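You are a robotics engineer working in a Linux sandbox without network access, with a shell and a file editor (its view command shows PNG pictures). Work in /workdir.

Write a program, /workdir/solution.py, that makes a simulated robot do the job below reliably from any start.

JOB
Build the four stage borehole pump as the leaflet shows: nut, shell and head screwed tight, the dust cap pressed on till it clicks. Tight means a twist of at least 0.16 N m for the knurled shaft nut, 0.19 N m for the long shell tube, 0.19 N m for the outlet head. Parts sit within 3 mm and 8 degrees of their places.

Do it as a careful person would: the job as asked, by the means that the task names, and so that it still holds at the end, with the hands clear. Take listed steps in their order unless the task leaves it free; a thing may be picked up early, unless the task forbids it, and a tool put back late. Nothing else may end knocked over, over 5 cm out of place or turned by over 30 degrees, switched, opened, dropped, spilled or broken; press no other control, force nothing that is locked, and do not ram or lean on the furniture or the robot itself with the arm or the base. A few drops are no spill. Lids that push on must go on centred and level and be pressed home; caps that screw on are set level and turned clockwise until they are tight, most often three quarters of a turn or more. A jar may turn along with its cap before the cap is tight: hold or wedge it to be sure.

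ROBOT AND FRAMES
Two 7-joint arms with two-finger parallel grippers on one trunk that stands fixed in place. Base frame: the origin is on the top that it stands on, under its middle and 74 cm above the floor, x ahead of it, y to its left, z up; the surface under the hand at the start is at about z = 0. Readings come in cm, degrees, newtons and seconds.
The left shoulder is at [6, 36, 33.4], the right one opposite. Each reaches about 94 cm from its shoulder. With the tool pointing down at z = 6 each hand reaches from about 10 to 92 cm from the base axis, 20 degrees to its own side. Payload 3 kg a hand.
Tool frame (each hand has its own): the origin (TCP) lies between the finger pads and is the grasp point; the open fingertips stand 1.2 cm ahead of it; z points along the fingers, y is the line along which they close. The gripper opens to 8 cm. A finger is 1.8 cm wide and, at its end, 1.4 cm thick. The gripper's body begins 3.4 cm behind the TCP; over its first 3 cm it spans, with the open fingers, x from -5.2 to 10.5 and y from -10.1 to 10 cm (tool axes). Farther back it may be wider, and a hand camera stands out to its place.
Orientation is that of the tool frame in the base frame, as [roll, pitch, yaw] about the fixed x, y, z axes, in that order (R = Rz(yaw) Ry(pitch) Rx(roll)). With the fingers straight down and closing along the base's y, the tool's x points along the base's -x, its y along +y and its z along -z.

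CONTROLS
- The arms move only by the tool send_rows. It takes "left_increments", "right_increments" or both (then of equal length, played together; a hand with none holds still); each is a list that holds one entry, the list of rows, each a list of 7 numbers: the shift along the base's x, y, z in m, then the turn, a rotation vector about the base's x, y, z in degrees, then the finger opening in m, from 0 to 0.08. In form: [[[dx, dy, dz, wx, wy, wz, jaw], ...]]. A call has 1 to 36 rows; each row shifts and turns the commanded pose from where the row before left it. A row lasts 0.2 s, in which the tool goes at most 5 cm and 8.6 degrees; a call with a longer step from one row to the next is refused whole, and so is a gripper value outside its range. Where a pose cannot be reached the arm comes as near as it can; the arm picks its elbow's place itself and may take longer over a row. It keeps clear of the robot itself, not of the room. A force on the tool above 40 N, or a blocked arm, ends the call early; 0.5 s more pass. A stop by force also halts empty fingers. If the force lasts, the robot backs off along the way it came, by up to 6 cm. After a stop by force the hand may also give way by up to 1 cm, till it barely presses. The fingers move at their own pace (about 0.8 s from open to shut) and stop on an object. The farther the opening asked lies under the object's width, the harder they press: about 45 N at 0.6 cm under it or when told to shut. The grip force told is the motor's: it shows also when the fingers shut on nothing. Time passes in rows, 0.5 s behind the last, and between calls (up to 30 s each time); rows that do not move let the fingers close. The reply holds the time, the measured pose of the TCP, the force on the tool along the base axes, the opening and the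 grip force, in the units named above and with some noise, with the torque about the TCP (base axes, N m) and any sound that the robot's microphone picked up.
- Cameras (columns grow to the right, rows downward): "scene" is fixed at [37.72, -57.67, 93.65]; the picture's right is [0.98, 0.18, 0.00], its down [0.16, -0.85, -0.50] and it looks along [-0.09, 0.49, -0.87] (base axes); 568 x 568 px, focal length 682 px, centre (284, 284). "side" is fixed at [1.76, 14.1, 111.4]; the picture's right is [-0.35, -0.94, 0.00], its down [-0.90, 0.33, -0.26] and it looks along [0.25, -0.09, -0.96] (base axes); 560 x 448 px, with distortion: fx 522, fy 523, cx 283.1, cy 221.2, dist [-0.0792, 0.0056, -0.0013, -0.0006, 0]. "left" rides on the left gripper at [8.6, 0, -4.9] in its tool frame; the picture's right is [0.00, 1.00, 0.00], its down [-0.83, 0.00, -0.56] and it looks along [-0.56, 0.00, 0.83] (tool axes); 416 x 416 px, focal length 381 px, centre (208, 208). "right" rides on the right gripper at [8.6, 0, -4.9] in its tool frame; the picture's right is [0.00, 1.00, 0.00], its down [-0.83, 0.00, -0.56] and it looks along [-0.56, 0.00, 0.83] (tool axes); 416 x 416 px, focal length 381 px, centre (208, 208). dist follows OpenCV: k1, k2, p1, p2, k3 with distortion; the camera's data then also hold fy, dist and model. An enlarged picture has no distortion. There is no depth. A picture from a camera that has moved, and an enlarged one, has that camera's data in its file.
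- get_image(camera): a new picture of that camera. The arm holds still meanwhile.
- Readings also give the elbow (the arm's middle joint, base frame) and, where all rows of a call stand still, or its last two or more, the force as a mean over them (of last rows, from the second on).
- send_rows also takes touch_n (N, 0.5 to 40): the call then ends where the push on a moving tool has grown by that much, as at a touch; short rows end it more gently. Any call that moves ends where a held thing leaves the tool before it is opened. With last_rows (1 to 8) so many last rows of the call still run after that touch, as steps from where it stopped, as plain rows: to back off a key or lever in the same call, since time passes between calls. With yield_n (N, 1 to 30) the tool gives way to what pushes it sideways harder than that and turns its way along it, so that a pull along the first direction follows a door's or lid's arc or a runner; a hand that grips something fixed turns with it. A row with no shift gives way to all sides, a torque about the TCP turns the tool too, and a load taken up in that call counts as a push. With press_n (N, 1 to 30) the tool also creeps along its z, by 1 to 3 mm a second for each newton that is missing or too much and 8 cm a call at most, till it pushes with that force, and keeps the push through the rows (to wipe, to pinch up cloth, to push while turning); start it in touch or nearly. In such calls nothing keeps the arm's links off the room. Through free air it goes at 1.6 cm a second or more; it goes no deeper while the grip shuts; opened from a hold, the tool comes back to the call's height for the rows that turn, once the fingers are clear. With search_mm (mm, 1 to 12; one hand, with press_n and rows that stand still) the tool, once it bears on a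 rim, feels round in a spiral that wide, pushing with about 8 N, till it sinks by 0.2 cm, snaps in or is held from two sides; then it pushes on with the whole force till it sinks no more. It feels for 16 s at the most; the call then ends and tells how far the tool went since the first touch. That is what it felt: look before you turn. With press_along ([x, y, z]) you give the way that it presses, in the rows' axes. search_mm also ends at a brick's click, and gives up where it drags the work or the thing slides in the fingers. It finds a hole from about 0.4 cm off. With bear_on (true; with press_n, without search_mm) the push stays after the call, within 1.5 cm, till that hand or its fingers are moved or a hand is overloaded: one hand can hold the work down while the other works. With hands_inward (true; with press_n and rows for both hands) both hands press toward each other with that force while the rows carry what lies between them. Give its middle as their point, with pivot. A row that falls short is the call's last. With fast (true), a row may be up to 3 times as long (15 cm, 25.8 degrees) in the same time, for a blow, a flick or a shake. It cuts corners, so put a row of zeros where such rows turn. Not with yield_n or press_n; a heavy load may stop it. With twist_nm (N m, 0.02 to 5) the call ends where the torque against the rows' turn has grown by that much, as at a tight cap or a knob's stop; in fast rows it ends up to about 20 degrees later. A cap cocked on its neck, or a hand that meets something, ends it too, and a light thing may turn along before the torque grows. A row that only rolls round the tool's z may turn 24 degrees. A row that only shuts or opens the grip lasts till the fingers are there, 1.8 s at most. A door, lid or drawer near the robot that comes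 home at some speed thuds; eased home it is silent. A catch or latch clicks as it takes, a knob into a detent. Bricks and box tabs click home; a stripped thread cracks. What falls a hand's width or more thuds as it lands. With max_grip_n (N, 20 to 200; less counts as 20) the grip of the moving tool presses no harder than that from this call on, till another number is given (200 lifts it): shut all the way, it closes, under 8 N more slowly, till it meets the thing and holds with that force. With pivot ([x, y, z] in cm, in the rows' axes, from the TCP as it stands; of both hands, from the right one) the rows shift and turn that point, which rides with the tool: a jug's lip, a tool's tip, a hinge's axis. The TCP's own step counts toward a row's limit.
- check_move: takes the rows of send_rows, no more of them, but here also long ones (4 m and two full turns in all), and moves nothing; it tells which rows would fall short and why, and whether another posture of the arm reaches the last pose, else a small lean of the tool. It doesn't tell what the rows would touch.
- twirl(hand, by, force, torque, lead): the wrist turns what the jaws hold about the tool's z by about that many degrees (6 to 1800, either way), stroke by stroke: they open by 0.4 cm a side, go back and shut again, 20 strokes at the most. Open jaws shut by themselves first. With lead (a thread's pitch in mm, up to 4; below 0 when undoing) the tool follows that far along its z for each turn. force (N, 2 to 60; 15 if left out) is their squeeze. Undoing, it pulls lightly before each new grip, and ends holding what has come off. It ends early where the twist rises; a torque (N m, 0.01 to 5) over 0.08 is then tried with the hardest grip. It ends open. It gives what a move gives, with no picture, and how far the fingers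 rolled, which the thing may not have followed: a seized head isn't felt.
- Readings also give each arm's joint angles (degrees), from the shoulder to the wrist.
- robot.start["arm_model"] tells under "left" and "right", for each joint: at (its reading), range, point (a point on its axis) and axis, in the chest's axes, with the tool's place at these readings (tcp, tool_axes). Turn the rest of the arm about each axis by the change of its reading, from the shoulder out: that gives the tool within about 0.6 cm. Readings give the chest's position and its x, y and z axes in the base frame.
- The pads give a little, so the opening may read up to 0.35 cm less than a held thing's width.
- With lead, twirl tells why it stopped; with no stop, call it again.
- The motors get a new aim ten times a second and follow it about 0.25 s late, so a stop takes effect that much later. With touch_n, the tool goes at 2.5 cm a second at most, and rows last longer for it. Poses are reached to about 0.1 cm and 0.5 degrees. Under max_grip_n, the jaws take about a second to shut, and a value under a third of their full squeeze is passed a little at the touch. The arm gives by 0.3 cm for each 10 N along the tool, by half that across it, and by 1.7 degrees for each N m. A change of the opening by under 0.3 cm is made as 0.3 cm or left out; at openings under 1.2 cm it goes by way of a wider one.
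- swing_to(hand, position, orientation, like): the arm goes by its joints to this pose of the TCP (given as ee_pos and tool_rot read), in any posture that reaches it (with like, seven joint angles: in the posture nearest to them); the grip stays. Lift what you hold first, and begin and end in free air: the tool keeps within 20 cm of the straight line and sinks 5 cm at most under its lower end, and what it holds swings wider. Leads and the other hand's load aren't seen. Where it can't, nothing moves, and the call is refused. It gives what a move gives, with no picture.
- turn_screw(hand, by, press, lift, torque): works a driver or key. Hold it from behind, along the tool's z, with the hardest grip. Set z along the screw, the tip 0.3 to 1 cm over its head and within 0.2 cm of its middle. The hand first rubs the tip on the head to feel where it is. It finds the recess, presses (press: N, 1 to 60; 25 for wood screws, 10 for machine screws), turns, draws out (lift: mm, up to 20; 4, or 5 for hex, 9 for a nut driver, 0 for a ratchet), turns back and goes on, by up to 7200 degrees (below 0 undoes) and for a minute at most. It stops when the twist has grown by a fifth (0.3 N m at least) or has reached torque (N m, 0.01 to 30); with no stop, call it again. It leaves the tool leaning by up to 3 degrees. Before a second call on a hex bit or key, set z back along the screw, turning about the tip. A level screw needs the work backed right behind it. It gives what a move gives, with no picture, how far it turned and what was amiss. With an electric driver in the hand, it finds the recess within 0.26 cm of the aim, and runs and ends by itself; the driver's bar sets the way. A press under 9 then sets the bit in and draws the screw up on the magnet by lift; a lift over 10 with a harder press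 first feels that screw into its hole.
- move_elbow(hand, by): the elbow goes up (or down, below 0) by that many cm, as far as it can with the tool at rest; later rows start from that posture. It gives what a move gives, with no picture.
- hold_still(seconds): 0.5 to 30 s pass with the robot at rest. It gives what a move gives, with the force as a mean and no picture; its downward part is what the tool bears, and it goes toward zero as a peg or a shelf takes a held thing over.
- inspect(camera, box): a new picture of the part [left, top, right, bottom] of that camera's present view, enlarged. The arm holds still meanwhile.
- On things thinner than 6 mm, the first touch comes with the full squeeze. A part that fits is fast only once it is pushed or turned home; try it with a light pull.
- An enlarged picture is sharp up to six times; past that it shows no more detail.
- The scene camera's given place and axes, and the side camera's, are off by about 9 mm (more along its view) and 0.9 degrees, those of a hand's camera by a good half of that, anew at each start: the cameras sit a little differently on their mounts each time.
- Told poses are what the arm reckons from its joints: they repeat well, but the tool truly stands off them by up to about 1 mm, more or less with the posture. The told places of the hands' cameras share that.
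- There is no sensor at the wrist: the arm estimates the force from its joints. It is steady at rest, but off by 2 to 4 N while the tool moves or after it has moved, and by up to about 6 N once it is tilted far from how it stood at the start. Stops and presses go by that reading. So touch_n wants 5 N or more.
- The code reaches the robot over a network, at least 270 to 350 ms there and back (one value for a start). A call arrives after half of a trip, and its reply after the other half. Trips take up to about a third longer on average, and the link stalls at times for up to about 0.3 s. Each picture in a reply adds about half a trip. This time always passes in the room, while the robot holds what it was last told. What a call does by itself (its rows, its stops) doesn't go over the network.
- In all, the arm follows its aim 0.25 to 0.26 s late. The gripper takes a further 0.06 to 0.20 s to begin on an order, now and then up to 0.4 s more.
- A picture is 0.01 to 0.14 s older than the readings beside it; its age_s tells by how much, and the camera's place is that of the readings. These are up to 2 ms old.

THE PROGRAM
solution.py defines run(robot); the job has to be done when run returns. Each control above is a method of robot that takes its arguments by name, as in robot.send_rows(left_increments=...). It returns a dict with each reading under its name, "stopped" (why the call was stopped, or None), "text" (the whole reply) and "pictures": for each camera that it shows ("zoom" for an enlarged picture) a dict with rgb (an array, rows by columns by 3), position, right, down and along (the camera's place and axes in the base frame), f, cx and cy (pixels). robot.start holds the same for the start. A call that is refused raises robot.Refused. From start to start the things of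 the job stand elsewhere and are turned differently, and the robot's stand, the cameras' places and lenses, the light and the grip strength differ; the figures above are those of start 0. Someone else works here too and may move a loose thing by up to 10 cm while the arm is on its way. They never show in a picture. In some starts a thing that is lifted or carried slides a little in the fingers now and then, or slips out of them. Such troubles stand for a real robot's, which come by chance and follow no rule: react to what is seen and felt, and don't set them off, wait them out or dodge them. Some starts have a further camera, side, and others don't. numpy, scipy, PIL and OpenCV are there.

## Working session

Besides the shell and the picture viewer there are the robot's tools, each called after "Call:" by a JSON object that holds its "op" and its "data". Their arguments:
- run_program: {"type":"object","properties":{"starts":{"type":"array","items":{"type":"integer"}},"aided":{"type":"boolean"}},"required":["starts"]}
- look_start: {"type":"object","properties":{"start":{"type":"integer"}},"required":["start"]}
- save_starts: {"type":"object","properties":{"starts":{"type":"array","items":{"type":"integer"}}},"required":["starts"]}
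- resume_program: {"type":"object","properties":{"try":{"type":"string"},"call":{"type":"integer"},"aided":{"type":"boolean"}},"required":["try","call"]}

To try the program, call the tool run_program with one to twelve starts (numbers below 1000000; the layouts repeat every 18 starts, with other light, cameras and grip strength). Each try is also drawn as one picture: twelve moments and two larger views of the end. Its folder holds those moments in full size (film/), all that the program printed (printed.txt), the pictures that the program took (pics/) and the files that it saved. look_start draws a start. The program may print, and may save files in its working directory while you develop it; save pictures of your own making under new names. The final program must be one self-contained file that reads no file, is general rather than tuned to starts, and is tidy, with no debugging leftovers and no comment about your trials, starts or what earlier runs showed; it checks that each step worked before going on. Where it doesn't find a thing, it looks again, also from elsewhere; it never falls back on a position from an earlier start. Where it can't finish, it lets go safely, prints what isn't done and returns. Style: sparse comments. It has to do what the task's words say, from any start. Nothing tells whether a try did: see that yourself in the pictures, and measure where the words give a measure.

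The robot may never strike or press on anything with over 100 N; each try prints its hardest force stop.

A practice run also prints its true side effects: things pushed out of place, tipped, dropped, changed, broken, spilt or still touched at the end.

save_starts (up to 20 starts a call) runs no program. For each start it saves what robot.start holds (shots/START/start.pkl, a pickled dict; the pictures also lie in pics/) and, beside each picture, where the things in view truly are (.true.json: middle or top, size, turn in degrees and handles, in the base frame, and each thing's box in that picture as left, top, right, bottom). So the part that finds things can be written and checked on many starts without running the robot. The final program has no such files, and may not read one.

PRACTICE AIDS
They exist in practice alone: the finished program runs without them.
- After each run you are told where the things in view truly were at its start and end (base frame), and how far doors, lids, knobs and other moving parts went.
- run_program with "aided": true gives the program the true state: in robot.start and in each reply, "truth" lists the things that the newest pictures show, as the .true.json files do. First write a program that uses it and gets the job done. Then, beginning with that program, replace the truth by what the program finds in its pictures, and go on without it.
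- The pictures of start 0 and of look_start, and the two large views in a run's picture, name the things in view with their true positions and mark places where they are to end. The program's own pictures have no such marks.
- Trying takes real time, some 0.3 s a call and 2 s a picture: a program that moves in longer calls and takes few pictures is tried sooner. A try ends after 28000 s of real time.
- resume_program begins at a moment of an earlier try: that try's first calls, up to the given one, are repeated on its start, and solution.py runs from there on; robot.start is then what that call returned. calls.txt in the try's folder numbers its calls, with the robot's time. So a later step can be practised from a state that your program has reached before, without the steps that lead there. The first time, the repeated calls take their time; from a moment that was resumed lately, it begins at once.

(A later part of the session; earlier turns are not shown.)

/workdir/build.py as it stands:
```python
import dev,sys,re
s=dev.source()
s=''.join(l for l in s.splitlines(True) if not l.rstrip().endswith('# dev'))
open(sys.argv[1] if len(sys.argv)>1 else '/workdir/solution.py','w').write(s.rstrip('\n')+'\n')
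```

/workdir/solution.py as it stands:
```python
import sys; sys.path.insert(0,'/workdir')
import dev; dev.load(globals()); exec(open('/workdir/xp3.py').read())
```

Call:
{"op": "run_program", "data": {"starts": [200,203,209,210,211,212,213,214,215,216,217], "aided": true}}

```text
start 200: the program ran to its end; ended at 2236 s after 933 calls; force stops 0; side effects: none; picture: runs/057_start200/film.png
truly, at the start (base frame, cm): strainer sleeve middle [45.0, 16.4, 1.4], turned -25.0 degrees; stage bowl middle [37.5, -15.0, 0.8], turned -173.0 degrees; stage impeller middle [48.2, 7.1, 0.9], turned -45.0 degrees; diffuser plate middle [18.1, 14.0, 0.5], turned -101.0 degrees; stage bowl middle [32.1, 13.7, 0.8], turned -161.0 degrees; stage impeller middle [44.6, -24.3, 0.9], turned 128.0 degrees; diffuser plate middle [23.9, 29.0, 0.5], turned 62.0 degrees; stage bowl middle [7.7, 19.4, 0.8], turned 169.0 degrees; stage impeller middle [48.6, -6.9, 0.9], turned 140.0 degrees; diffuser plate middle [10.8, -18.8, 0.5], turned -47.0 degrees; stage bowl middle [55.5, 27.2, 0.8], turned 91.0 degrees; stage impeller middle [44.2, -34.3, 0.9], turned 6.0 degrees; diffuser plate middle [17.1, -5.9, 0.5], turned 138.0 degrees; top bearing middle [46.3, -15.7, 0.7], turned 139.0 degrees; check valve middle [25.7, -6.4, 2.1], turned -83.0 degrees; knurled shaft nut middle [43.7, 26.2, 0.6], turned -17.0 degrees
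truly, at the end (base frame, cm): strainer sleeve middle [38.5, -1.0, 4.4], turned -97.0 degrees; stage bowl middle [38.5, -1.0, 7.6], turned -152.0 degrees; stage impeller middle [38.5, -1.0, 8.2], turned -90.0 degrees; diffuser plate middle [38.5, -1.0, 8.7], turned -87.0 degrees; stage bowl middle [38.5, -1.0, 11.9], turned -170.0 degrees; stage impeller middle [38.5, -1.0, 10.4], turned 90.0 degrees; diffuser plate middle [38.5, -1.0, 10.8], turned 66.0 degrees; stage bowl middle [38.5, -1.0, 14.1], turned -117.0 degrees; stage impeller middle [38.5, -1.0, 14.7], turned 153.0 degrees; diffuser plate middle [38.5, -1.0, 13.0], turned -85.0 degrees; stage bowl middle [38.5, -1.0, 9.8], turned 1.0 degrees; stage impeller middle [38.5, -1.0, 12.6], turned 31.0 degrees; diffuser plate middle [38.5, -1.0, 15.2], turned 153.0 degrees; top bearing middle [38.5, -1.0, 16.2], turned 162.0 degrees; check valve middle [38.5, -1.0, 21.4], turned -43.0 degrees; knurled shaft nut middle [38.5, -1.0, 17.7], turned -70.0 degrees
The tube has to be reversed.
      >> heard: snap
The pump is built.
## end 933 real=2301 cpu=187

start 203: the program ran to its end; ended at 3070 s after 1062 calls; force stops 0; side effects: none; picture: runs/057_start203/film.png
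truly, at the start (base frame, cm): strainer sleeve middle [47.1, 12.7, 1.4], turned -50.0 degrees; stage bowl middle [54.6, 43.5, 0.8], turned 147.0 degrees; stage impeller middle [10.7, 24.8, 0.9], turned 9.0 degrees; diffuser plate middle [36.6, 30.8, 0.5], turned 59.0 degrees; stage bowl middle [21.1, 19.7, 0.8], turned -93.0 degrees; stage impeller middle [40.4, -15.1, 0.9], turned -32.0 degrees; diffuser plate middle [23.8, 39.4, 0.5], turned -135.0 degrees; stage bowl middle [19.3, 31.5, 0.8], turned 8.0 degrees; stage impeller middle [8.7, 12.0, 0.9], turned 3.0 degrees; diffuser plate middle [29.7, 20.3, 0.5], turned 109.0 degrees; stage bowl middle [45.1, 27.4, 0.8], turned -133.0 degrees; stage impeller middle [28.5, -3.3, 0.9], turned 43.0 degrees; diffuser plate middle [20.9, -10.0, 0.5], turned 111.0 degrees; top bearing middle [40.4, -7.1, 0.7], turned 4.0 degrees; check valve middle [44.2, -24.6, 2.1], turned -16.0 degrees; knurled shaft nut middle [39.5, -1.1, 0.6], turned 35.0 degrees
truly, at the end (base frame, cm): strainer sleeve middle [38.5, 14.0, 4.4], turned -1.0 degrees; stage bowl middle [38.5, 14.0, 9.8], turned 81.0 degrees; stage impeller middle [38.5, 14.0, 14.7], turned 37.0 degrees; diffuser plate middle [38.5, 14.0, 10.8], turned -100.0 degrees; stage bowl middle [38.5, 14.0, 7.6], turned -85.0 degrees; diffuser plate middle [38.5, 14.0, 13.0], turned -15.0 degrees; stage bowl middle [38.5, 14.0, 11.9], turned 75.0 degrees; stage impeller middle [38.5, 14.0, 12.6], turned 39.0 degrees; diffuser plate middle [38.5, 14.0, 15.2], turned 130.0 degrees; stage bowl middle [38.5, 14.0, 14.1], turned -140.0 degrees; stage impeller middle [38.5, 14.0, 8.2], turned 91.0 degrees; diffuser plate middle [38.5, 14.0, 8.7], turned 112.0 degrees; top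 bearing middle [38.5, 14.0, 16.2], turned 43.0 degrees; check valve middle [38.5, 14.0, 21.4], turned -26.0 degrees; knurled shaft nut middle [38.5, 14.0, 17.7], turned 65.0 degrees; long shell tube middle [38.5, 14.0, 12.6], turned -141.0 degrees
The diffuser did not stay in the fingers.
The diffuser did not stay in the fingers.
amiss: barred
amiss: barred
amiss: barred
The tube has to be reversed.
      >> heard: snap
The pump is built.
## end 1061 real=3839 cpu=232

start 209: the program ran to its end; ended at 2150 s after 871 calls; force stops 0; side effects: none; picture: runs/057_start209/film.png
truly, at the start (base frame, cm): strainer sleeve middle [12.1, 0.9, 1.4], turned -6.0 degrees; stage bowl middle [8.0, 16.7, 0.8], turned -70.0 degrees; stage impeller middle [19.4, -25.8, 0.9], turned 95.0 degrees; diffuser plate middle [44.2, 27.1, 0.5], turned -165.0 degrees; stage bowl middle [21.6, 10.3, 0.8], turned -24.0 degrees; stage impeller middle [23.0, -11.6, 0.9], turned 46.0 degrees; diffuser plate middle [36.1, 33.8, 0.5], turned 50.0 degrees; stage bowl middle [18.0, 21.7, 0.8], turned 94.0 degrees; stage impeller middle [29.0, -19.3, 0.9], turned 37.0 degrees; diffuser plate middle [9.4, -16.2, 0.5], turned 173.0 degrees; stage bowl middle [34.6, 12.7, 0.8], turned 43.0 degrees; stage impeller middle [49.1, 13.7, 0.9], turned 167.0 degrees; diffuser plate middle [32.8, -42.4, 0.5], turned 13.0 degrees; top bearing middle [48.2, 3.5, 0.7], turned -63.0 degrees; check valve middle [55.3, -33.9, 2.1], turned -29.0 degrees; knurled shaft nut middle [25.0, -0.4, 0.6], turned 93.0 degrees
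truly, at the end (base frame, cm): strainer sleeve middle [38.5, -6.0, 4.4], turned -17.0 degrees; stage bowl middle [38.5, -6.0, 11.9], turned -19.0 degrees; stage impeller middle [38.5, -6.0, 14.7], turned -29.0 degrees; diffuser plate middle [38.5, -6.0, 10.8], turned 144.0 degrees; stage bowl middle [38.5, -6.0, 14.1], turned -43.0 degrees; stage impeller middle [38.5, -6.0, 10.4], turned 91.0 degrees; diffuser plate middle [38.5, -6.0, 13.0], turned -15.0 degrees; stage bowl middle [38.5, -6.0, 9.8], turned 84.0 degrees; stage impeller middle [38.5, -6.0, 12.6], turned 31.0 degrees; diffuser plate middle [38.5, -6.0, 15.2], turned 105.0 degrees; stage bowl middle [38.5, -6.0, 7.6], turned -7.0 degrees; stage impeller middle [38.5, -6.0, 8.2], turned 150.0 degrees; diffuser plate middle [38.5, -6.0, 8.7], turned 63.0 degrees; top bearing middle [38.5, -6.0, 16.2], turned -65.0 degrees; check valve middle [38.5, -6.0, 21.4], turned 21.0 degrees; knurled shaft nut middle [38.5, -6.0, 17.7], turned 83.0 degrees
The tube has to be reversed.
      >> heard: snap
The pump is built.
## end 871 real=2295 cpu=186

start 210: the program ran to its end; ended at 2273 s after 977 calls; force stops 0; side effects: none; picture: runs/057_start210/film.png
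truly, at the start (base frame, cm): strainer sleeve middle [15.6, 12.0, 1.4], turned 138.0 degrees; stage bowl middle [13.9, -4.1, 0.8], turned 14.0 degrees; stage impeller middle [49.4, 4.6, 0.9], turned 57.0 degrees; diffuser plate middle [23.0, 45.1, 0.5], turned -48.0 degrees; stage bowl middle [46.0, 51.6, 0.8], turned 179.0 degrees; stage impeller middle [24.1, -13.5, 0.9], turned 170.0 degrees; diffuser plate middle [48.0, 17.2, 0.5], turned -167.0 degrees; stage bowl middle [19.4, 24.0, 0.8], turned 173.0 degrees; stage impeller middle [41.8, -14.3, 0.9], turned -170.0 degrees; diffuser plate middle [10.4, -15.2, 0.5], turned -21.0 degrees; stage bowl middle [32.2, 40.4, 0.8], turned 87.0 degrees; stage impeller middle [21.6, 2.1, 0.9], turned 52.0 degrees; diffuser plate middle [32.8, -14.3, 0.5], turned -28.0 degrees; top bearing middle [32.0, 19.6, 0.7], turned 56.0 degrees; check valve middle [23.6, -20.8, 2.1], turned 56.0 degrees; knurled shaft nut middle [38.4, 26.5, 0.6], turned -106.0 degrees
truly, at the end (base frame, cm): strainer sleeve middle [38.5, 9.0, 4.4], turned 159.0 degrees; stage bowl middle [38.5, 9.0, 11.9], turned 25.0 degrees; stage impeller middle [38.5, 9.0, 14.7], turned 91.0 degrees; diffuser plate middle [38.6, 9.0, 10.8], turned -114.0 degrees; stage bowl middle [38.5, 9.0, 9.8], turned 119.0 degrees; stage impeller middle [38.5, 9.0, 8.2], turned -150.0 degrees; stage bowl middle [38.5, 9.0, 14.1], turned 155.0 degrees; stage impeller middle [38.5, 9.0, 10.4], turned -150.0 degrees; diffuser plate middle [38.5, 9.0, 13.0], turned -49.0 degrees; stage impeller middle [38.5, 9.0, 12.6], turned 91.0 degrees; diffuser plate middle [38.5, 9.0, 8.7], turned -8.0 degrees; top bearing middle [38.5, 9.0, 16.2], turned 49.0 degrees; check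 valve middle [38.4, 9.0, 21.4], turned -62.0 degrees; knurled shaft nut middle [38.5, 9.0, 17.7], turned 167.0 degrees; long shell tube middle [38.5, 9.0, 12.6], turned -9.0 degrees; outlet head middle [38.5, 9.0, 20.6], turned 129.0 degrees
Something is in the way to the diffuser.
The diffuser is not where it was seen.
The tube has to be reversed.
The tube is not where it was seen.
The tube is not where it was seen.
      >> heard: snap
The pump is built.
## end 976 real=2552 cpu=236

start 211: the program ran to its end; ended at 2126 s after 874 calls; force stops 0; side effects: none; picture: runs/057_start211/film.png
truly, at the start (base frame, cm): strainer sleeve middle [38.0, -19.7, 1.4], turned 71.0 degrees; stage bowl middle [27.9, -13.7, 0.8], turned 156.0 degrees; stage impeller middle [49.0, -7.5, 0.9], turned -118.0 degrees; diffuser plate middle [26.4, 13.2, 0.5], turned -178.0 degrees; stage bowl middle [47.2, 15.6, 0.8], turned 28.0 degrees; stage impeller middle [24.9, -36.3, 0.9], turned 9.0 degrees; diffuser plate middle [35.3, 15.9, 0.5], turned 170.0 degrees; stage bowl middle [27.5, 26.6, 0.8], turned 36.0 degrees; stage impeller middle [20.5, -16.8, 0.9], turned -92.0 degrees; diffuser plate middle [28.5, -24.9, 0.5], turned 55.0 degrees; stage bowl middle [28.6, -2.3, 0.8], turned 91.0 degrees; stage impeller middle [20.4, -45.8, 0.9], turned 132.0 degrees; diffuser plate middle [32.6, -37.3, 0.5], turned -71.0 degrees; top bearing middle [27.2, 4.8, 0.7], turned -154.0 degrees; check valve middle [11.4, -11.5, 2.1], turned 140.0 degrees; knurled shaft nut middle [49.4, 6.8, 0.6], turned -33.0 degrees
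truly, at the end (base frame, cm): strainer sleeve middle [38.5, -6.0, 4.4], turned 88.0 degrees; stage bowl middle [38.5, -6.0, 7.6], turned 157.0 degrees; stage impeller middle [38.5, -6.0, 14.7], turned -153.0 degrees; diffuser plate middle [38.5, -6.0, 15.2], turned 132.0 degrees; stage bowl middle [38.5, -5.9, 11.9], turned -62.0 degrees; stage impeller middle [38.5, -6.0, 12.6], turned 31.0 degrees; diffuser plate middle [38.5, -6.0, 8.7], turned 135.0 degrees; stage bowl middle [38.5, -6.0, 9.8], turned 46.0 degrees; stage impeller middle [38.5, -6.0, 8.2], turned -90.0 degrees; diffuser plate middle [38.5, -6.0, 13.0], turned 66.0 degrees; stage bowl middle [38.5, -6.0, 14.1], turned 81.0 degrees; stage impeller middle [38.5, -6.0, 10.4], turned -151.0 degrees; diffuser plate middle [38.5, -6.0, 10.8], turned -31.0 degrees; top bearing middle [38.5, -6.0, 16.2], turned 177.0 degrees; check valve middle [38.5, -6.0, 21.4], turned -149.0 degrees; knurled shaft nut middle [38.5, -6.0, 17.7], turned -56.0 degrees
The sleeve is not where it was seen.
The tube has to be reversed.
      >> heard: snap
The pump is built.
## end 874 real=2622 cpu=197

start 212: the program ran to its end; ended at 1813 s after 832 calls; force stops 0; side effects: none; picture: runs/057_start212/film.png
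truly, at the start (base frame, cm): strainer sleeve middle [16.6, -10.9, 1.4], turned -38.0 degrees; stage bowl middle [12.7, 2.7, 0.8], turned 89.0 degrees; stage impeller middle [22.9, -2.0, 0.9], turned 6.0 degrees; diffuser plate middle [48.0, 9.4, 0.5], turned -123.0 degrees; stage bowl middle [57.3, 23.6, 0.8], turned -3.0 degrees; stage impeller middle [29.5, 8.4, 0.9], turned -158.0 degrees; diffuser plate middle [19.2, 12.6, 0.5], turned -123.0 degrees; stage bowl middle [39.3, 31.3, 0.8], turned 128.0 degrees; stage impeller middle [8.1, -21.3, 0.9], turned 71.0 degrees; diffuser plate middle [34.4, -50.0, 0.5], turned -74.0 degrees; stage bowl middle [38.2, 8.1, 0.8], turned -65.0 degrees; stage impeller middle [6.2, -12.3, 0.9], turned 41.0 degrees; diffuser plate middle [39.8, -37.4, 0.5], turned 142.0 degrees; top bearing middle [24.6, -23.8, 0.7], turned 17.0 degrees; check valve middle [32.0, -25.6, 2.1], turned -31.0 degrees; knurled shaft nut middle [21.4, 20.6, 0.6], turned -65.0 degrees
truly, at the end (base frame, cm): strainer sleeve middle [38.5, -6.0, 4.4], turned -67.0 degrees; stage bowl middle [38.5, -6.0, 7.6], turned 69.0 degrees; stage impeller middle [38.5, -6.0, 10.4], turned 29.0 degrees; diffuser plate middle [38.5, -6.0, 15.2], turned -153.0 degrees; stage bowl middle [38.5, -6.0, 11.9], turned -123.0 degrees; stage impeller middle [38.5, -6.0, 8.2], turned -151.0 degrees; diffuser plate middle [38.5, -6.0, 10.9], turned -123.0 degrees; stage bowl middle [38.5, -6.0, 9.8], turned 44.0 degrees; stage impeller middle [38.5, -6.0, 12.6], turned -30.0 degrees; stage bowl middle [38.5, -6.0, 14.1], turned -55.0 degrees; stage impeller middle [38.5, -6.0, 14.7], turned 29.0 degrees; diffuser plate middle [38.5, -6.0, 8.7], turned -179.0 degrees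; top bearing middle [38.5, -6.0, 16.2], turned 51.0 degrees; check valve middle [38.5, -6.0, 21.4], turned -98.0 degrees; knurled shaft nut middle [38.5, -6.0, 17.7], turned -149.0 degrees; long shell tube middle [38.5, -6.0, 12.6], turned 20.0 degrees
The bearing did not stay in the fingers.
The valve did not stay in the fingers.
      >> heard: snap
The pump is built.
## end 832 real=1681 cpu=187

start 213: the program ran to its end; ended at 2183 s after 904 calls; force stops 0; side effects: none; picture: runs/057_start213/film.png
truly, at the start (base frame, cm): strainer sleeve middle [23.6, 6.7, 1.4], turned 149.0 degrees; stage bowl middle [29.6, 15.8, 0.8], turned -138.0 degrees; stage impeller middle [36.7, -28.9, 0.9], turned -27.0 degrees; diffuser plate middle [48.8, 23.4, 0.5], turned 95.0 degrees; stage bowl middle [10.2, 15.6, 0.8], turned -173.0 degrees; stage impeller middle [29.2, -9.8, 0.9], turned -164.0 degrees; diffuser plate middle [36.4, 30.3, 0.5], turned 95.0 degrees; stage bowl middle [25.5, 23.8, 0.8], turned 91.0 degrees; stage impeller middle [38.6, -37.6, 0.9], turned 11.0 degrees; diffuser plate middle [47.7, 14.7, 0.5], turned 107.0 degrees; stage bowl middle [31.0, 47.1, 0.8], turned 22.0 degrees; stage impeller middle [26.8, -1.9, 0.9], turned 49.0 degrees; diffuser plate middle [28.1, -19.8, 0.5], turned -60.0 degrees; top bearing middle [49.1, 4.7, 0.7], turned -138.0 degrees; check valve middle [12.4, -15.3, 2.1], turned 12.0 degrees; knurled shaft nut middle [17.5, 20.6, 0.6], turned 38.0 degrees
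truly, at the end (base frame, cm): strainer sleeve middle [38.6, 4.0, 4.4], turned 143.0 degrees; stage bowl middle [38.5, 4.0, 7.6], turned -138.0 degrees; stage impeller middle [38.5, 4.0, 12.6], turned -30.0 degrees; diffuser plate middle [38.5, 4.0, 13.0], turned -164.0 degrees; stage bowl middle [38.5, 4.0, 11.9], turned -173.0 degrees; stage impeller middle [38.5, 4.0, 10.4], turned -150.0 degrees; diffuser plate middle [38.5, 4.0, 10.8], turned 86.0 degrees; stage bowl middle [38.5, 4.0, 9.8], turned 82.0 degrees; stage impeller middle [38.5, 4.0, 14.7], turned 30.0 degrees; diffuser plate middle [38.5, 4.0, 15.2], turned 98.0 degrees; stage bowl middle [38.5, 4.0, 14.1], turned -18.0 degrees; stage impeller middle [38.5, 4.0, 8.2], turned -30.0 degrees; diffuser plate middle [38.5, 4.0, 8.7], turned -41.0 degrees; top bearing middle [38.5, 4.0, 16.2], turned -151.0 degrees; check valve middle [38.5, 4.0, 21.4], turned -20.0 degrees; knurled shaft nut middle [38.5, 4.0, 17.7], turned 149.0 degrees
The tube has to be reversed.
      >> heard: snap
The pump is built.
## end 904 real=2135 cpu=200

start 214: the program ran to its end; ended at 1944 s after 842 calls; force stops 0; side effects: none; picture: runs/057_start214/film.png
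truly, at the start (base frame, cm): strainer sleeve middle [50.2, 40.2, 1.4], turned -77.0 degrees; stage bowl middle [47.5, 15.7, 0.8], turned -119.0 degrees; stage impeller middle [26.4, 4.9, 0.9], turned 19.0 degrees; diffuser plate middle [17.7, 11.8, 0.5], turned -62.0 degrees; stage bowl middle [32.3, 43.8, 0.8], turned -165.0 degrees; stage impeller middle [10.4, 0.8, 0.9], turned 116.0 degrees; diffuser plate middle [33.2, 34.8, 0.5], turned -153.0 degrees; stage bowl middle [14.0, 49.4, 0.8], turned -41.0 degrees; stage impeller middle [24.5, -15.4, 0.9], turned 31.0 degrees; diffuser plate middle [31.6, -5.4, 0.5], turned -124.0 degrees; stage bowl middle [49.0, 28.4, 0.8], turned -88.0 degrees; stage impeller middle [42.8, 3.6, 0.9], turned 124.0 degrees; diffuser plate middle [22.8, -4.6, 0.5], turned -48.0 degrees; top bearing middle [21.6, 37.7, 0.7], turned -61.0 degrees; check valve middle [34.2, 25.0, 2.1], turned -35.0 degrees; knurled shaft nut middle [28.6, 54.5, 0.6], turned 122.0 degrees
truly, at the end (base frame, cm): strainer sleeve middle [38.5, 14.0, 4.4], turned 113.0 degrees; stage bowl middle [38.5, 14.0, 14.1], turned -130.0 degrees; stage impeller middle [38.5, 14.0, 10.4], turned 35.0 degrees; diffuser plate middle [38.5, 14.0, 8.7], turned -42.0 degrees; stage bowl middle [38.5, 14.0, 7.6], turned 169.0 degrees; stage impeller middle [38.5, 14.0, 14.7], turned 149.0 degrees; diffuser plate middle [38.5, 14.0, 13.0], turned 15.0 degrees; stage bowl middle [38.5, 14.0, 9.8], turned -112.0 degrees; stage impeller middle [38.5, 14.0, 8.2], turned 90.0 degrees; diffuser plate middle [38.5, 14.0, 15.2], turned -135.0 degrees; stage bowl middle [38.5, 14.0, 11.9], turned 172.0 degrees; stage impeller middle [38.5, 14.0, 12.6], turned 90.0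 degrees; diffuser plate middle [38.5, 14.0, 10.8], turned -24.0 degrees; top bearing middle [38.5, 14.0, 16.2], turned 29.0 degrees; check valve middle [38.5, 14.0, 21.4], turned -12.0 degrees; knurled shaft nut middle [38.5, 14.0, 17.7], turned 47.0 degrees
      >> heard: snap
The pump is built.
## end 842 real=1872 cpu=221

start 215: the program ran to its end; ended at 1599 s after 690 calls; force stops 0; side effects: none; picture: runs/057_start215/film.png
truly, at the start (base frame, cm): strainer sleeve middle [16.5, -5.1, 1.4], turned -57.0 degrees; stage bowl middle [38.7, 14.5, 0.8], turned 173.0 degrees; stage impeller middle [27.2, -14.1, 0.9], turned -107.0 degrees; diffuser plate middle [32.0, 28.9, 0.5], turned -5.0 degrees; stage bowl middle [14.5, 8.8, 0.8], turned -168.0 degrees; stage impeller middle [49.0, -1.4, 0.9], turned -47.0 degrees; diffuser plate middle [25.7, 0.3, 0.5], turned 34.0 degrees; stage bowl middle [14.2, 18.1, 0.8], turned 51.0 degrees; stage impeller middle [31.4, -26.7, 0.9], turned -143.0 degrees; diffuser plate middle [42.2, -15.4, 0.5], turned 49.0 degrees; stage bowl middle [47.7, 9.6, 0.8], turned 51.0 degrees; stage impeller middle [37.7, -29.2, 0.9], turned 88.0 degrees; diffuser plate middle [41.0, -42.5, 0.5], turned -76.0 degrees; top bearing middle [20.9, -12.9, 0.7], turned -176.0 degrees; check valve middle [27.1, -20.0, 2.1], turned -52.0 degrees; knurled shaft nut middle [42.5, 24.4, 0.6], turned 81.0 degrees
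truly, at the end (base frame, cm): strainer sleeve middle [38.5, -1.0, 4.4], turned -75.0 degrees; stage bowl middle [38.5, -1.0, 7.6], turned 153.0 degrees; stage impeller middle [38.5, -1.0, 8.2], turned -92.0 degrees; diffuser plate middle [38.5, -1.0, 8.7], turned -26.0 degrees; stage bowl middle [38.5, -1.0, 9.8], turned -158.0 degrees; stage impeller middle [38.5, -1.0, 14.7], turned -27.0 degrees; diffuser plate middle [38.5, -0.9, 15.2], turned 14.0 degrees; stage bowl middle [38.5, -1.0, 11.9], turned 80.0 degrees; stage impeller middle [38.5, -1.0, 12.6], turned 90.0 degrees; diffuser plate middle [38.5, -1.0, 13.0], turned 98.0 degrees; stage bowl middle [38.5, -1.0, 14.1], turned 21.0 degrees; stage impeller middle [38.5, -1.0, 10.4], turned 150.0 degrees; diffuser plate middle [38.5, -1.0, 10.8], turned 113.0 degrees; top bearing middle [38.5, -1.0, 16.2], turned -136.0 degrees; check valve middle [38.5, -1.0, 21.4], turned -52.0 degrees; knurled shaft nut middle [38.5, -1.0, 17.7], turned 111.0 degrees
      >> heard: snap
The pump is built.
## end 690 real=1639 cpu=156

start 216: the program ran to its end; ended at 2124 s after 870 calls; force stops 0; side effects: none; picture: runs/057_start216/film.png
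truly, at the start (base frame, cm): strainer sleeve middle [25.7, 20.9, 1.4], turned -80.0 degrees; stage bowl middle [11.4, -8.1, 0.8], turned 74.0 degrees; stage impeller middle [47.3, -5.7, 0.9], turned 15.0 degrees; diffuser plate middle [19.4, 36.0, 0.5], turned 58.0 degrees; stage bowl middle [27.6, 3.3, 0.8], turned -58.0 degrees; stage impeller middle [37.9, -36.4, 0.9], turned -25.0 degrees; diffuser plate middle [36.2, 25.2, 0.5], turned 114.0 degrees; stage bowl middle [35.1, 14.2, 0.8], turned 64.0 degrees; stage impeller middle [27.2, -25.3, 0.9], turned 167.0 degrees; diffuser plate middle [3.7, -21.6, 0.5], turned -147.0 degrees; stage bowl middle [11.3, 6.8, 0.8], turned -146.0 degrees; stage impeller middle [35.0, -4.5, 0.9], turned -165.0 degrees; diffuser plate middle [41.3, -17.5, 0.5], turned -23.0 degrees; top bearing middle [14.0, 19.0, 0.7], turned 58.0 degrees; check valve middle [32.7, -17.5, 2.1], turned -96.0 degrees; knurled shaft nut middle [40.8, -8.4, 0.6], turned -108.0 degrees
truly, at the end (base frame, cm): strainer sleeve middle [38.5, 4.0, 4.4], turned -70.0 degrees; stage bowl middle [38.5, 4.0, 11.9], turned 66.0 degrees; stage impeller middle [38.5, 4.0, 10.4], turned 32.0 degrees; diffuser plate middle [38.5, 4.0, 15.2], turned 20.0 degrees; stage bowl middle [38.5, 4.0, 9.8], turned -97.0 degrees; stage impeller middle [38.5, 4.0, 14.7], turned 31.0 degrees; diffuser plate middle [38.5, 4.0, 10.8], turned 96.0 degrees; stage bowl middle [38.5, 4.0, 7.6], turned 65.0 degrees; stage impeller middle [38.5, 4.0, 12.6], turned -147.0 degrees; diffuser plate middle [38.5, 4.0, 13.0], turned -157.0 degrees; stage bowl middle [38.5, 4.0, 14.1], turned -155.0 degrees; stage impeller middle [38.5, 4.0, 8.2], turned -154.0 degrees; diffuser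 plate middle [38.5, 4.0, 8.7], turned -14.0 degrees; top bearing middle [38.5, 4.0, 16.2], turned 9.0 degrees; check valve middle [38.5, 4.0, 21.4], turned -70.0 degrees; knurled shaft nut middle [38.5, 4.0, 17.7], turned -83.0 degrees
The impeller did not stay in the fingers.
The tube has to be reversed.
      >> heard: snap
The pump is built.
## end 870 real=2117 cpu=219

start 217: the program ran to its end; ended at 2240 s after 930 calls; force stops 0; side effects: none; picture: runs/057_start217/film.png
truly, at the start (base frame, cm): strainer sleeve middle [32.8, 7.2, 1.4], turned 2.0 degrees; stage bowl middle [21.5, -3.1, 0.8], turned -86.0 degrees; stage impeller middle [28.6, -9.3, 0.9], turned -58.0 degrees; diffuser plate middle [12.3, 6.1, 0.5], turned 83.0 degrees; stage bowl middle [20.9, 13.2, 0.8], turned -121.0 degrees; stage impeller middle [24.7, -28.8, 0.9], turned -66.0 degrees; diffuser plate middle [11.2, 18.3, 0.5], turned 33.0 degrees; stage bowl middle [22.8, 23.1, 0.8], turned 79.0 degrees; stage impeller middle [35.7, -32.5, 0.9], turned -47.0 degrees; diffuser plate middle [45.1, -43.7, 0.5], turned 41.0 degrees; stage bowl middle [32.3, 16.0, 0.8], turned 177.0 degrees; stage impeller middle [19.0, -35.9, 0.9], turned -164.0 degrees; diffuser plate middle [45.5, -21.5, 0.5], turned 111.0 degrees; top bearing middle [20.4, -13.6, 0.7], turned -29.0 degrees; check valve middle [18.4, -23.1, 2.1], turned 140.0 degrees; knurled shaft nut middle [38.9, 6.2, 0.6], turned 20.0 degrees
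truly, at the end (base frame, cm): strainer sleeve middle [38.5, -6.0, 4.4], turned 3.0 degrees; stage bowl middle [38.5, -6.0, 7.6], turned -105.0 degrees; stage impeller middle [38.5, -6.0, 8.2], turned -90.0 degrees; diffuser plate middle [38.5, -6.0, 13.0], turned 63.0 degrees; stage bowl middle [38.5, -6.0, 14.1], turned -131.0 degrees; stage impeller middle [38.5, -6.0, 12.6], turned 152.0 degrees; diffuser plate middle [38.5, -6.0, 10.9], turned 44.0 degrees; stage bowl middle [38.5, -6.0, 11.9], turned 60.0 degrees; stage impeller middle [38.5, -6.0, 10.4], turned 31.0 degrees; diffuser plate middle [38.5, -6.0, 8.7], turned 90.0 degrees; stage bowl middle [38.5, -6.0, 9.8], turned 147.0 degrees; stage impeller middle [38.5, -6.0, 14.7], turned -149.0 degrees; diffuser plate middle [38.5, -6.0, 15.2], turned 120.0 degrees; top bearing middle [38.5, -6.0, 16.2], turned -13.0 degrees; check valve middle [38.5, -5.9, 21.4], turned 69.0 degrees; knurled shaft nut middle [38.5, -6.0, 17.7], turned 15.0 degrees
      >> heard: thud
The impeller slipped out on the way.
The tube has to be reversed.
      >> heard: thud
The cap slipped out on the way.
      >> heard: snap
The pump is built.
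## end 930 real=2148 cpu=217
```

```bash
cd /workdir && python3 build.py && python3 -m py_compile solution.py && wc -l solution.py && awk 'length>140' solution.py | wc -l && grep -c "# dev" solution.py; cp solution.py keep/sol_b.py; rm -rf keep/src_b; cp -r src keep/src_b; grep -h -E 'leant|withstands' runs/057_*/my/log.txt | head -60
```

```text
2074 solution.py
0
0
withstands 0.17 [-0.34, -0.35, -0.2, -0.2]
withstands 0.51 [-0.09, 0.03, 0.15, 0.02]
withstands 0.71 [0.07, 0.04, 0.04, 0.04]
withstands 0.55 [0.07, -0.02, 0.07, 0.05]
withstands 0.22 [-0.46, -0.23, -0.34, -0.44]
withstands -0.01 [-0.49, -0.45, -0.34, -0.3]
withstands 0.07 [-0.53, -0.41, -0.3, -0.3]
withstands 0.88 [-0.03, -0.06, -0.01, -0.03]
withstands 0.55 [0.0, -0.02, -0.06, -0.06]
withstands 0.73 [0.1, -0.02, 0.16, -0.03]
withstands 1.03 [-0.01, 0.17, 0.16, 0.0]
withstands 0.38 [0.0, -0.24, 0.0, -0.05]
withstands 0.42 [0.02, 0.03, 0.08, -0.01]
withstands 0.63 [0.02, -0.01, 0.14, 0.12]
withstands 0.6 [0.05, 0.1, 0.14, 0.05]
withstands 0.69 [0.15, 0.09, 0.0, -0.09]
withstands 0.35 [-0.08, -0.13, -0.15, -0.1]
withstands 0.54 [0.02, -0.03, -0.03, 0.03]
withstands 0.5 [-0.07, -0.06, -0.04, -0.09]
withstands 0.46 [-0.09, -0.04, -0.07, -0.07]
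withstands 0.44 [-0.04, -0.05, 0.03, -0.18]
withstands 0.7 [-0.08, -0.13, -0.17, -0.01]
withstands 0.28 [-0.19, -0.17, -0.07, -0.14]
withstands 0.23 [-0.27, -0.23, -0.12, -0.12]
withstands 0.6 [-0.23, -0.24, -0.32, -0.23]
withstands 0.98 [-0.15, -0.08, -0.11, -0.1]
withstands 0.51 [-0.09, -0.09, -0.11, -0.11]
withstands 0.62 [0.03, -0.01, -0.01, -0.02]
withstands 0.65 [0.14, 0.14, 0.06, 0.03]
withstands 0.64 [0.0, -0.04, -0.04, -0.1]
withstands 0.33 [-0.15, -0.13, -0.14, -0.14]
withstands 0.66 [0.06, 0.03, 0.03, 0.03]
withstands 0.85 [0.11, 0.12, 0.0, 0.01]
withstands 0.71 [0.15, 0.18, 0.19, 0.08]
withstands 0.67 [-0.09, -0.12, 0.02, -0.13]
withstands 0.63 [-0.01, -0.01, -0.01, -0.07]
withstands 0.84 [0.02, 0.05, 0.04, 0.02]
withstands 0.12 [-0.11, -0.24, -0.15, -0.12]
withstands 0.74 [-0.07, -0.07, -0.04, -0.09]
withstands 0.45 [0.02, -0.03, -0.1, -0.04]
withstands 0.59 [-0.13, -0.02, -0.09, -0.06]
```

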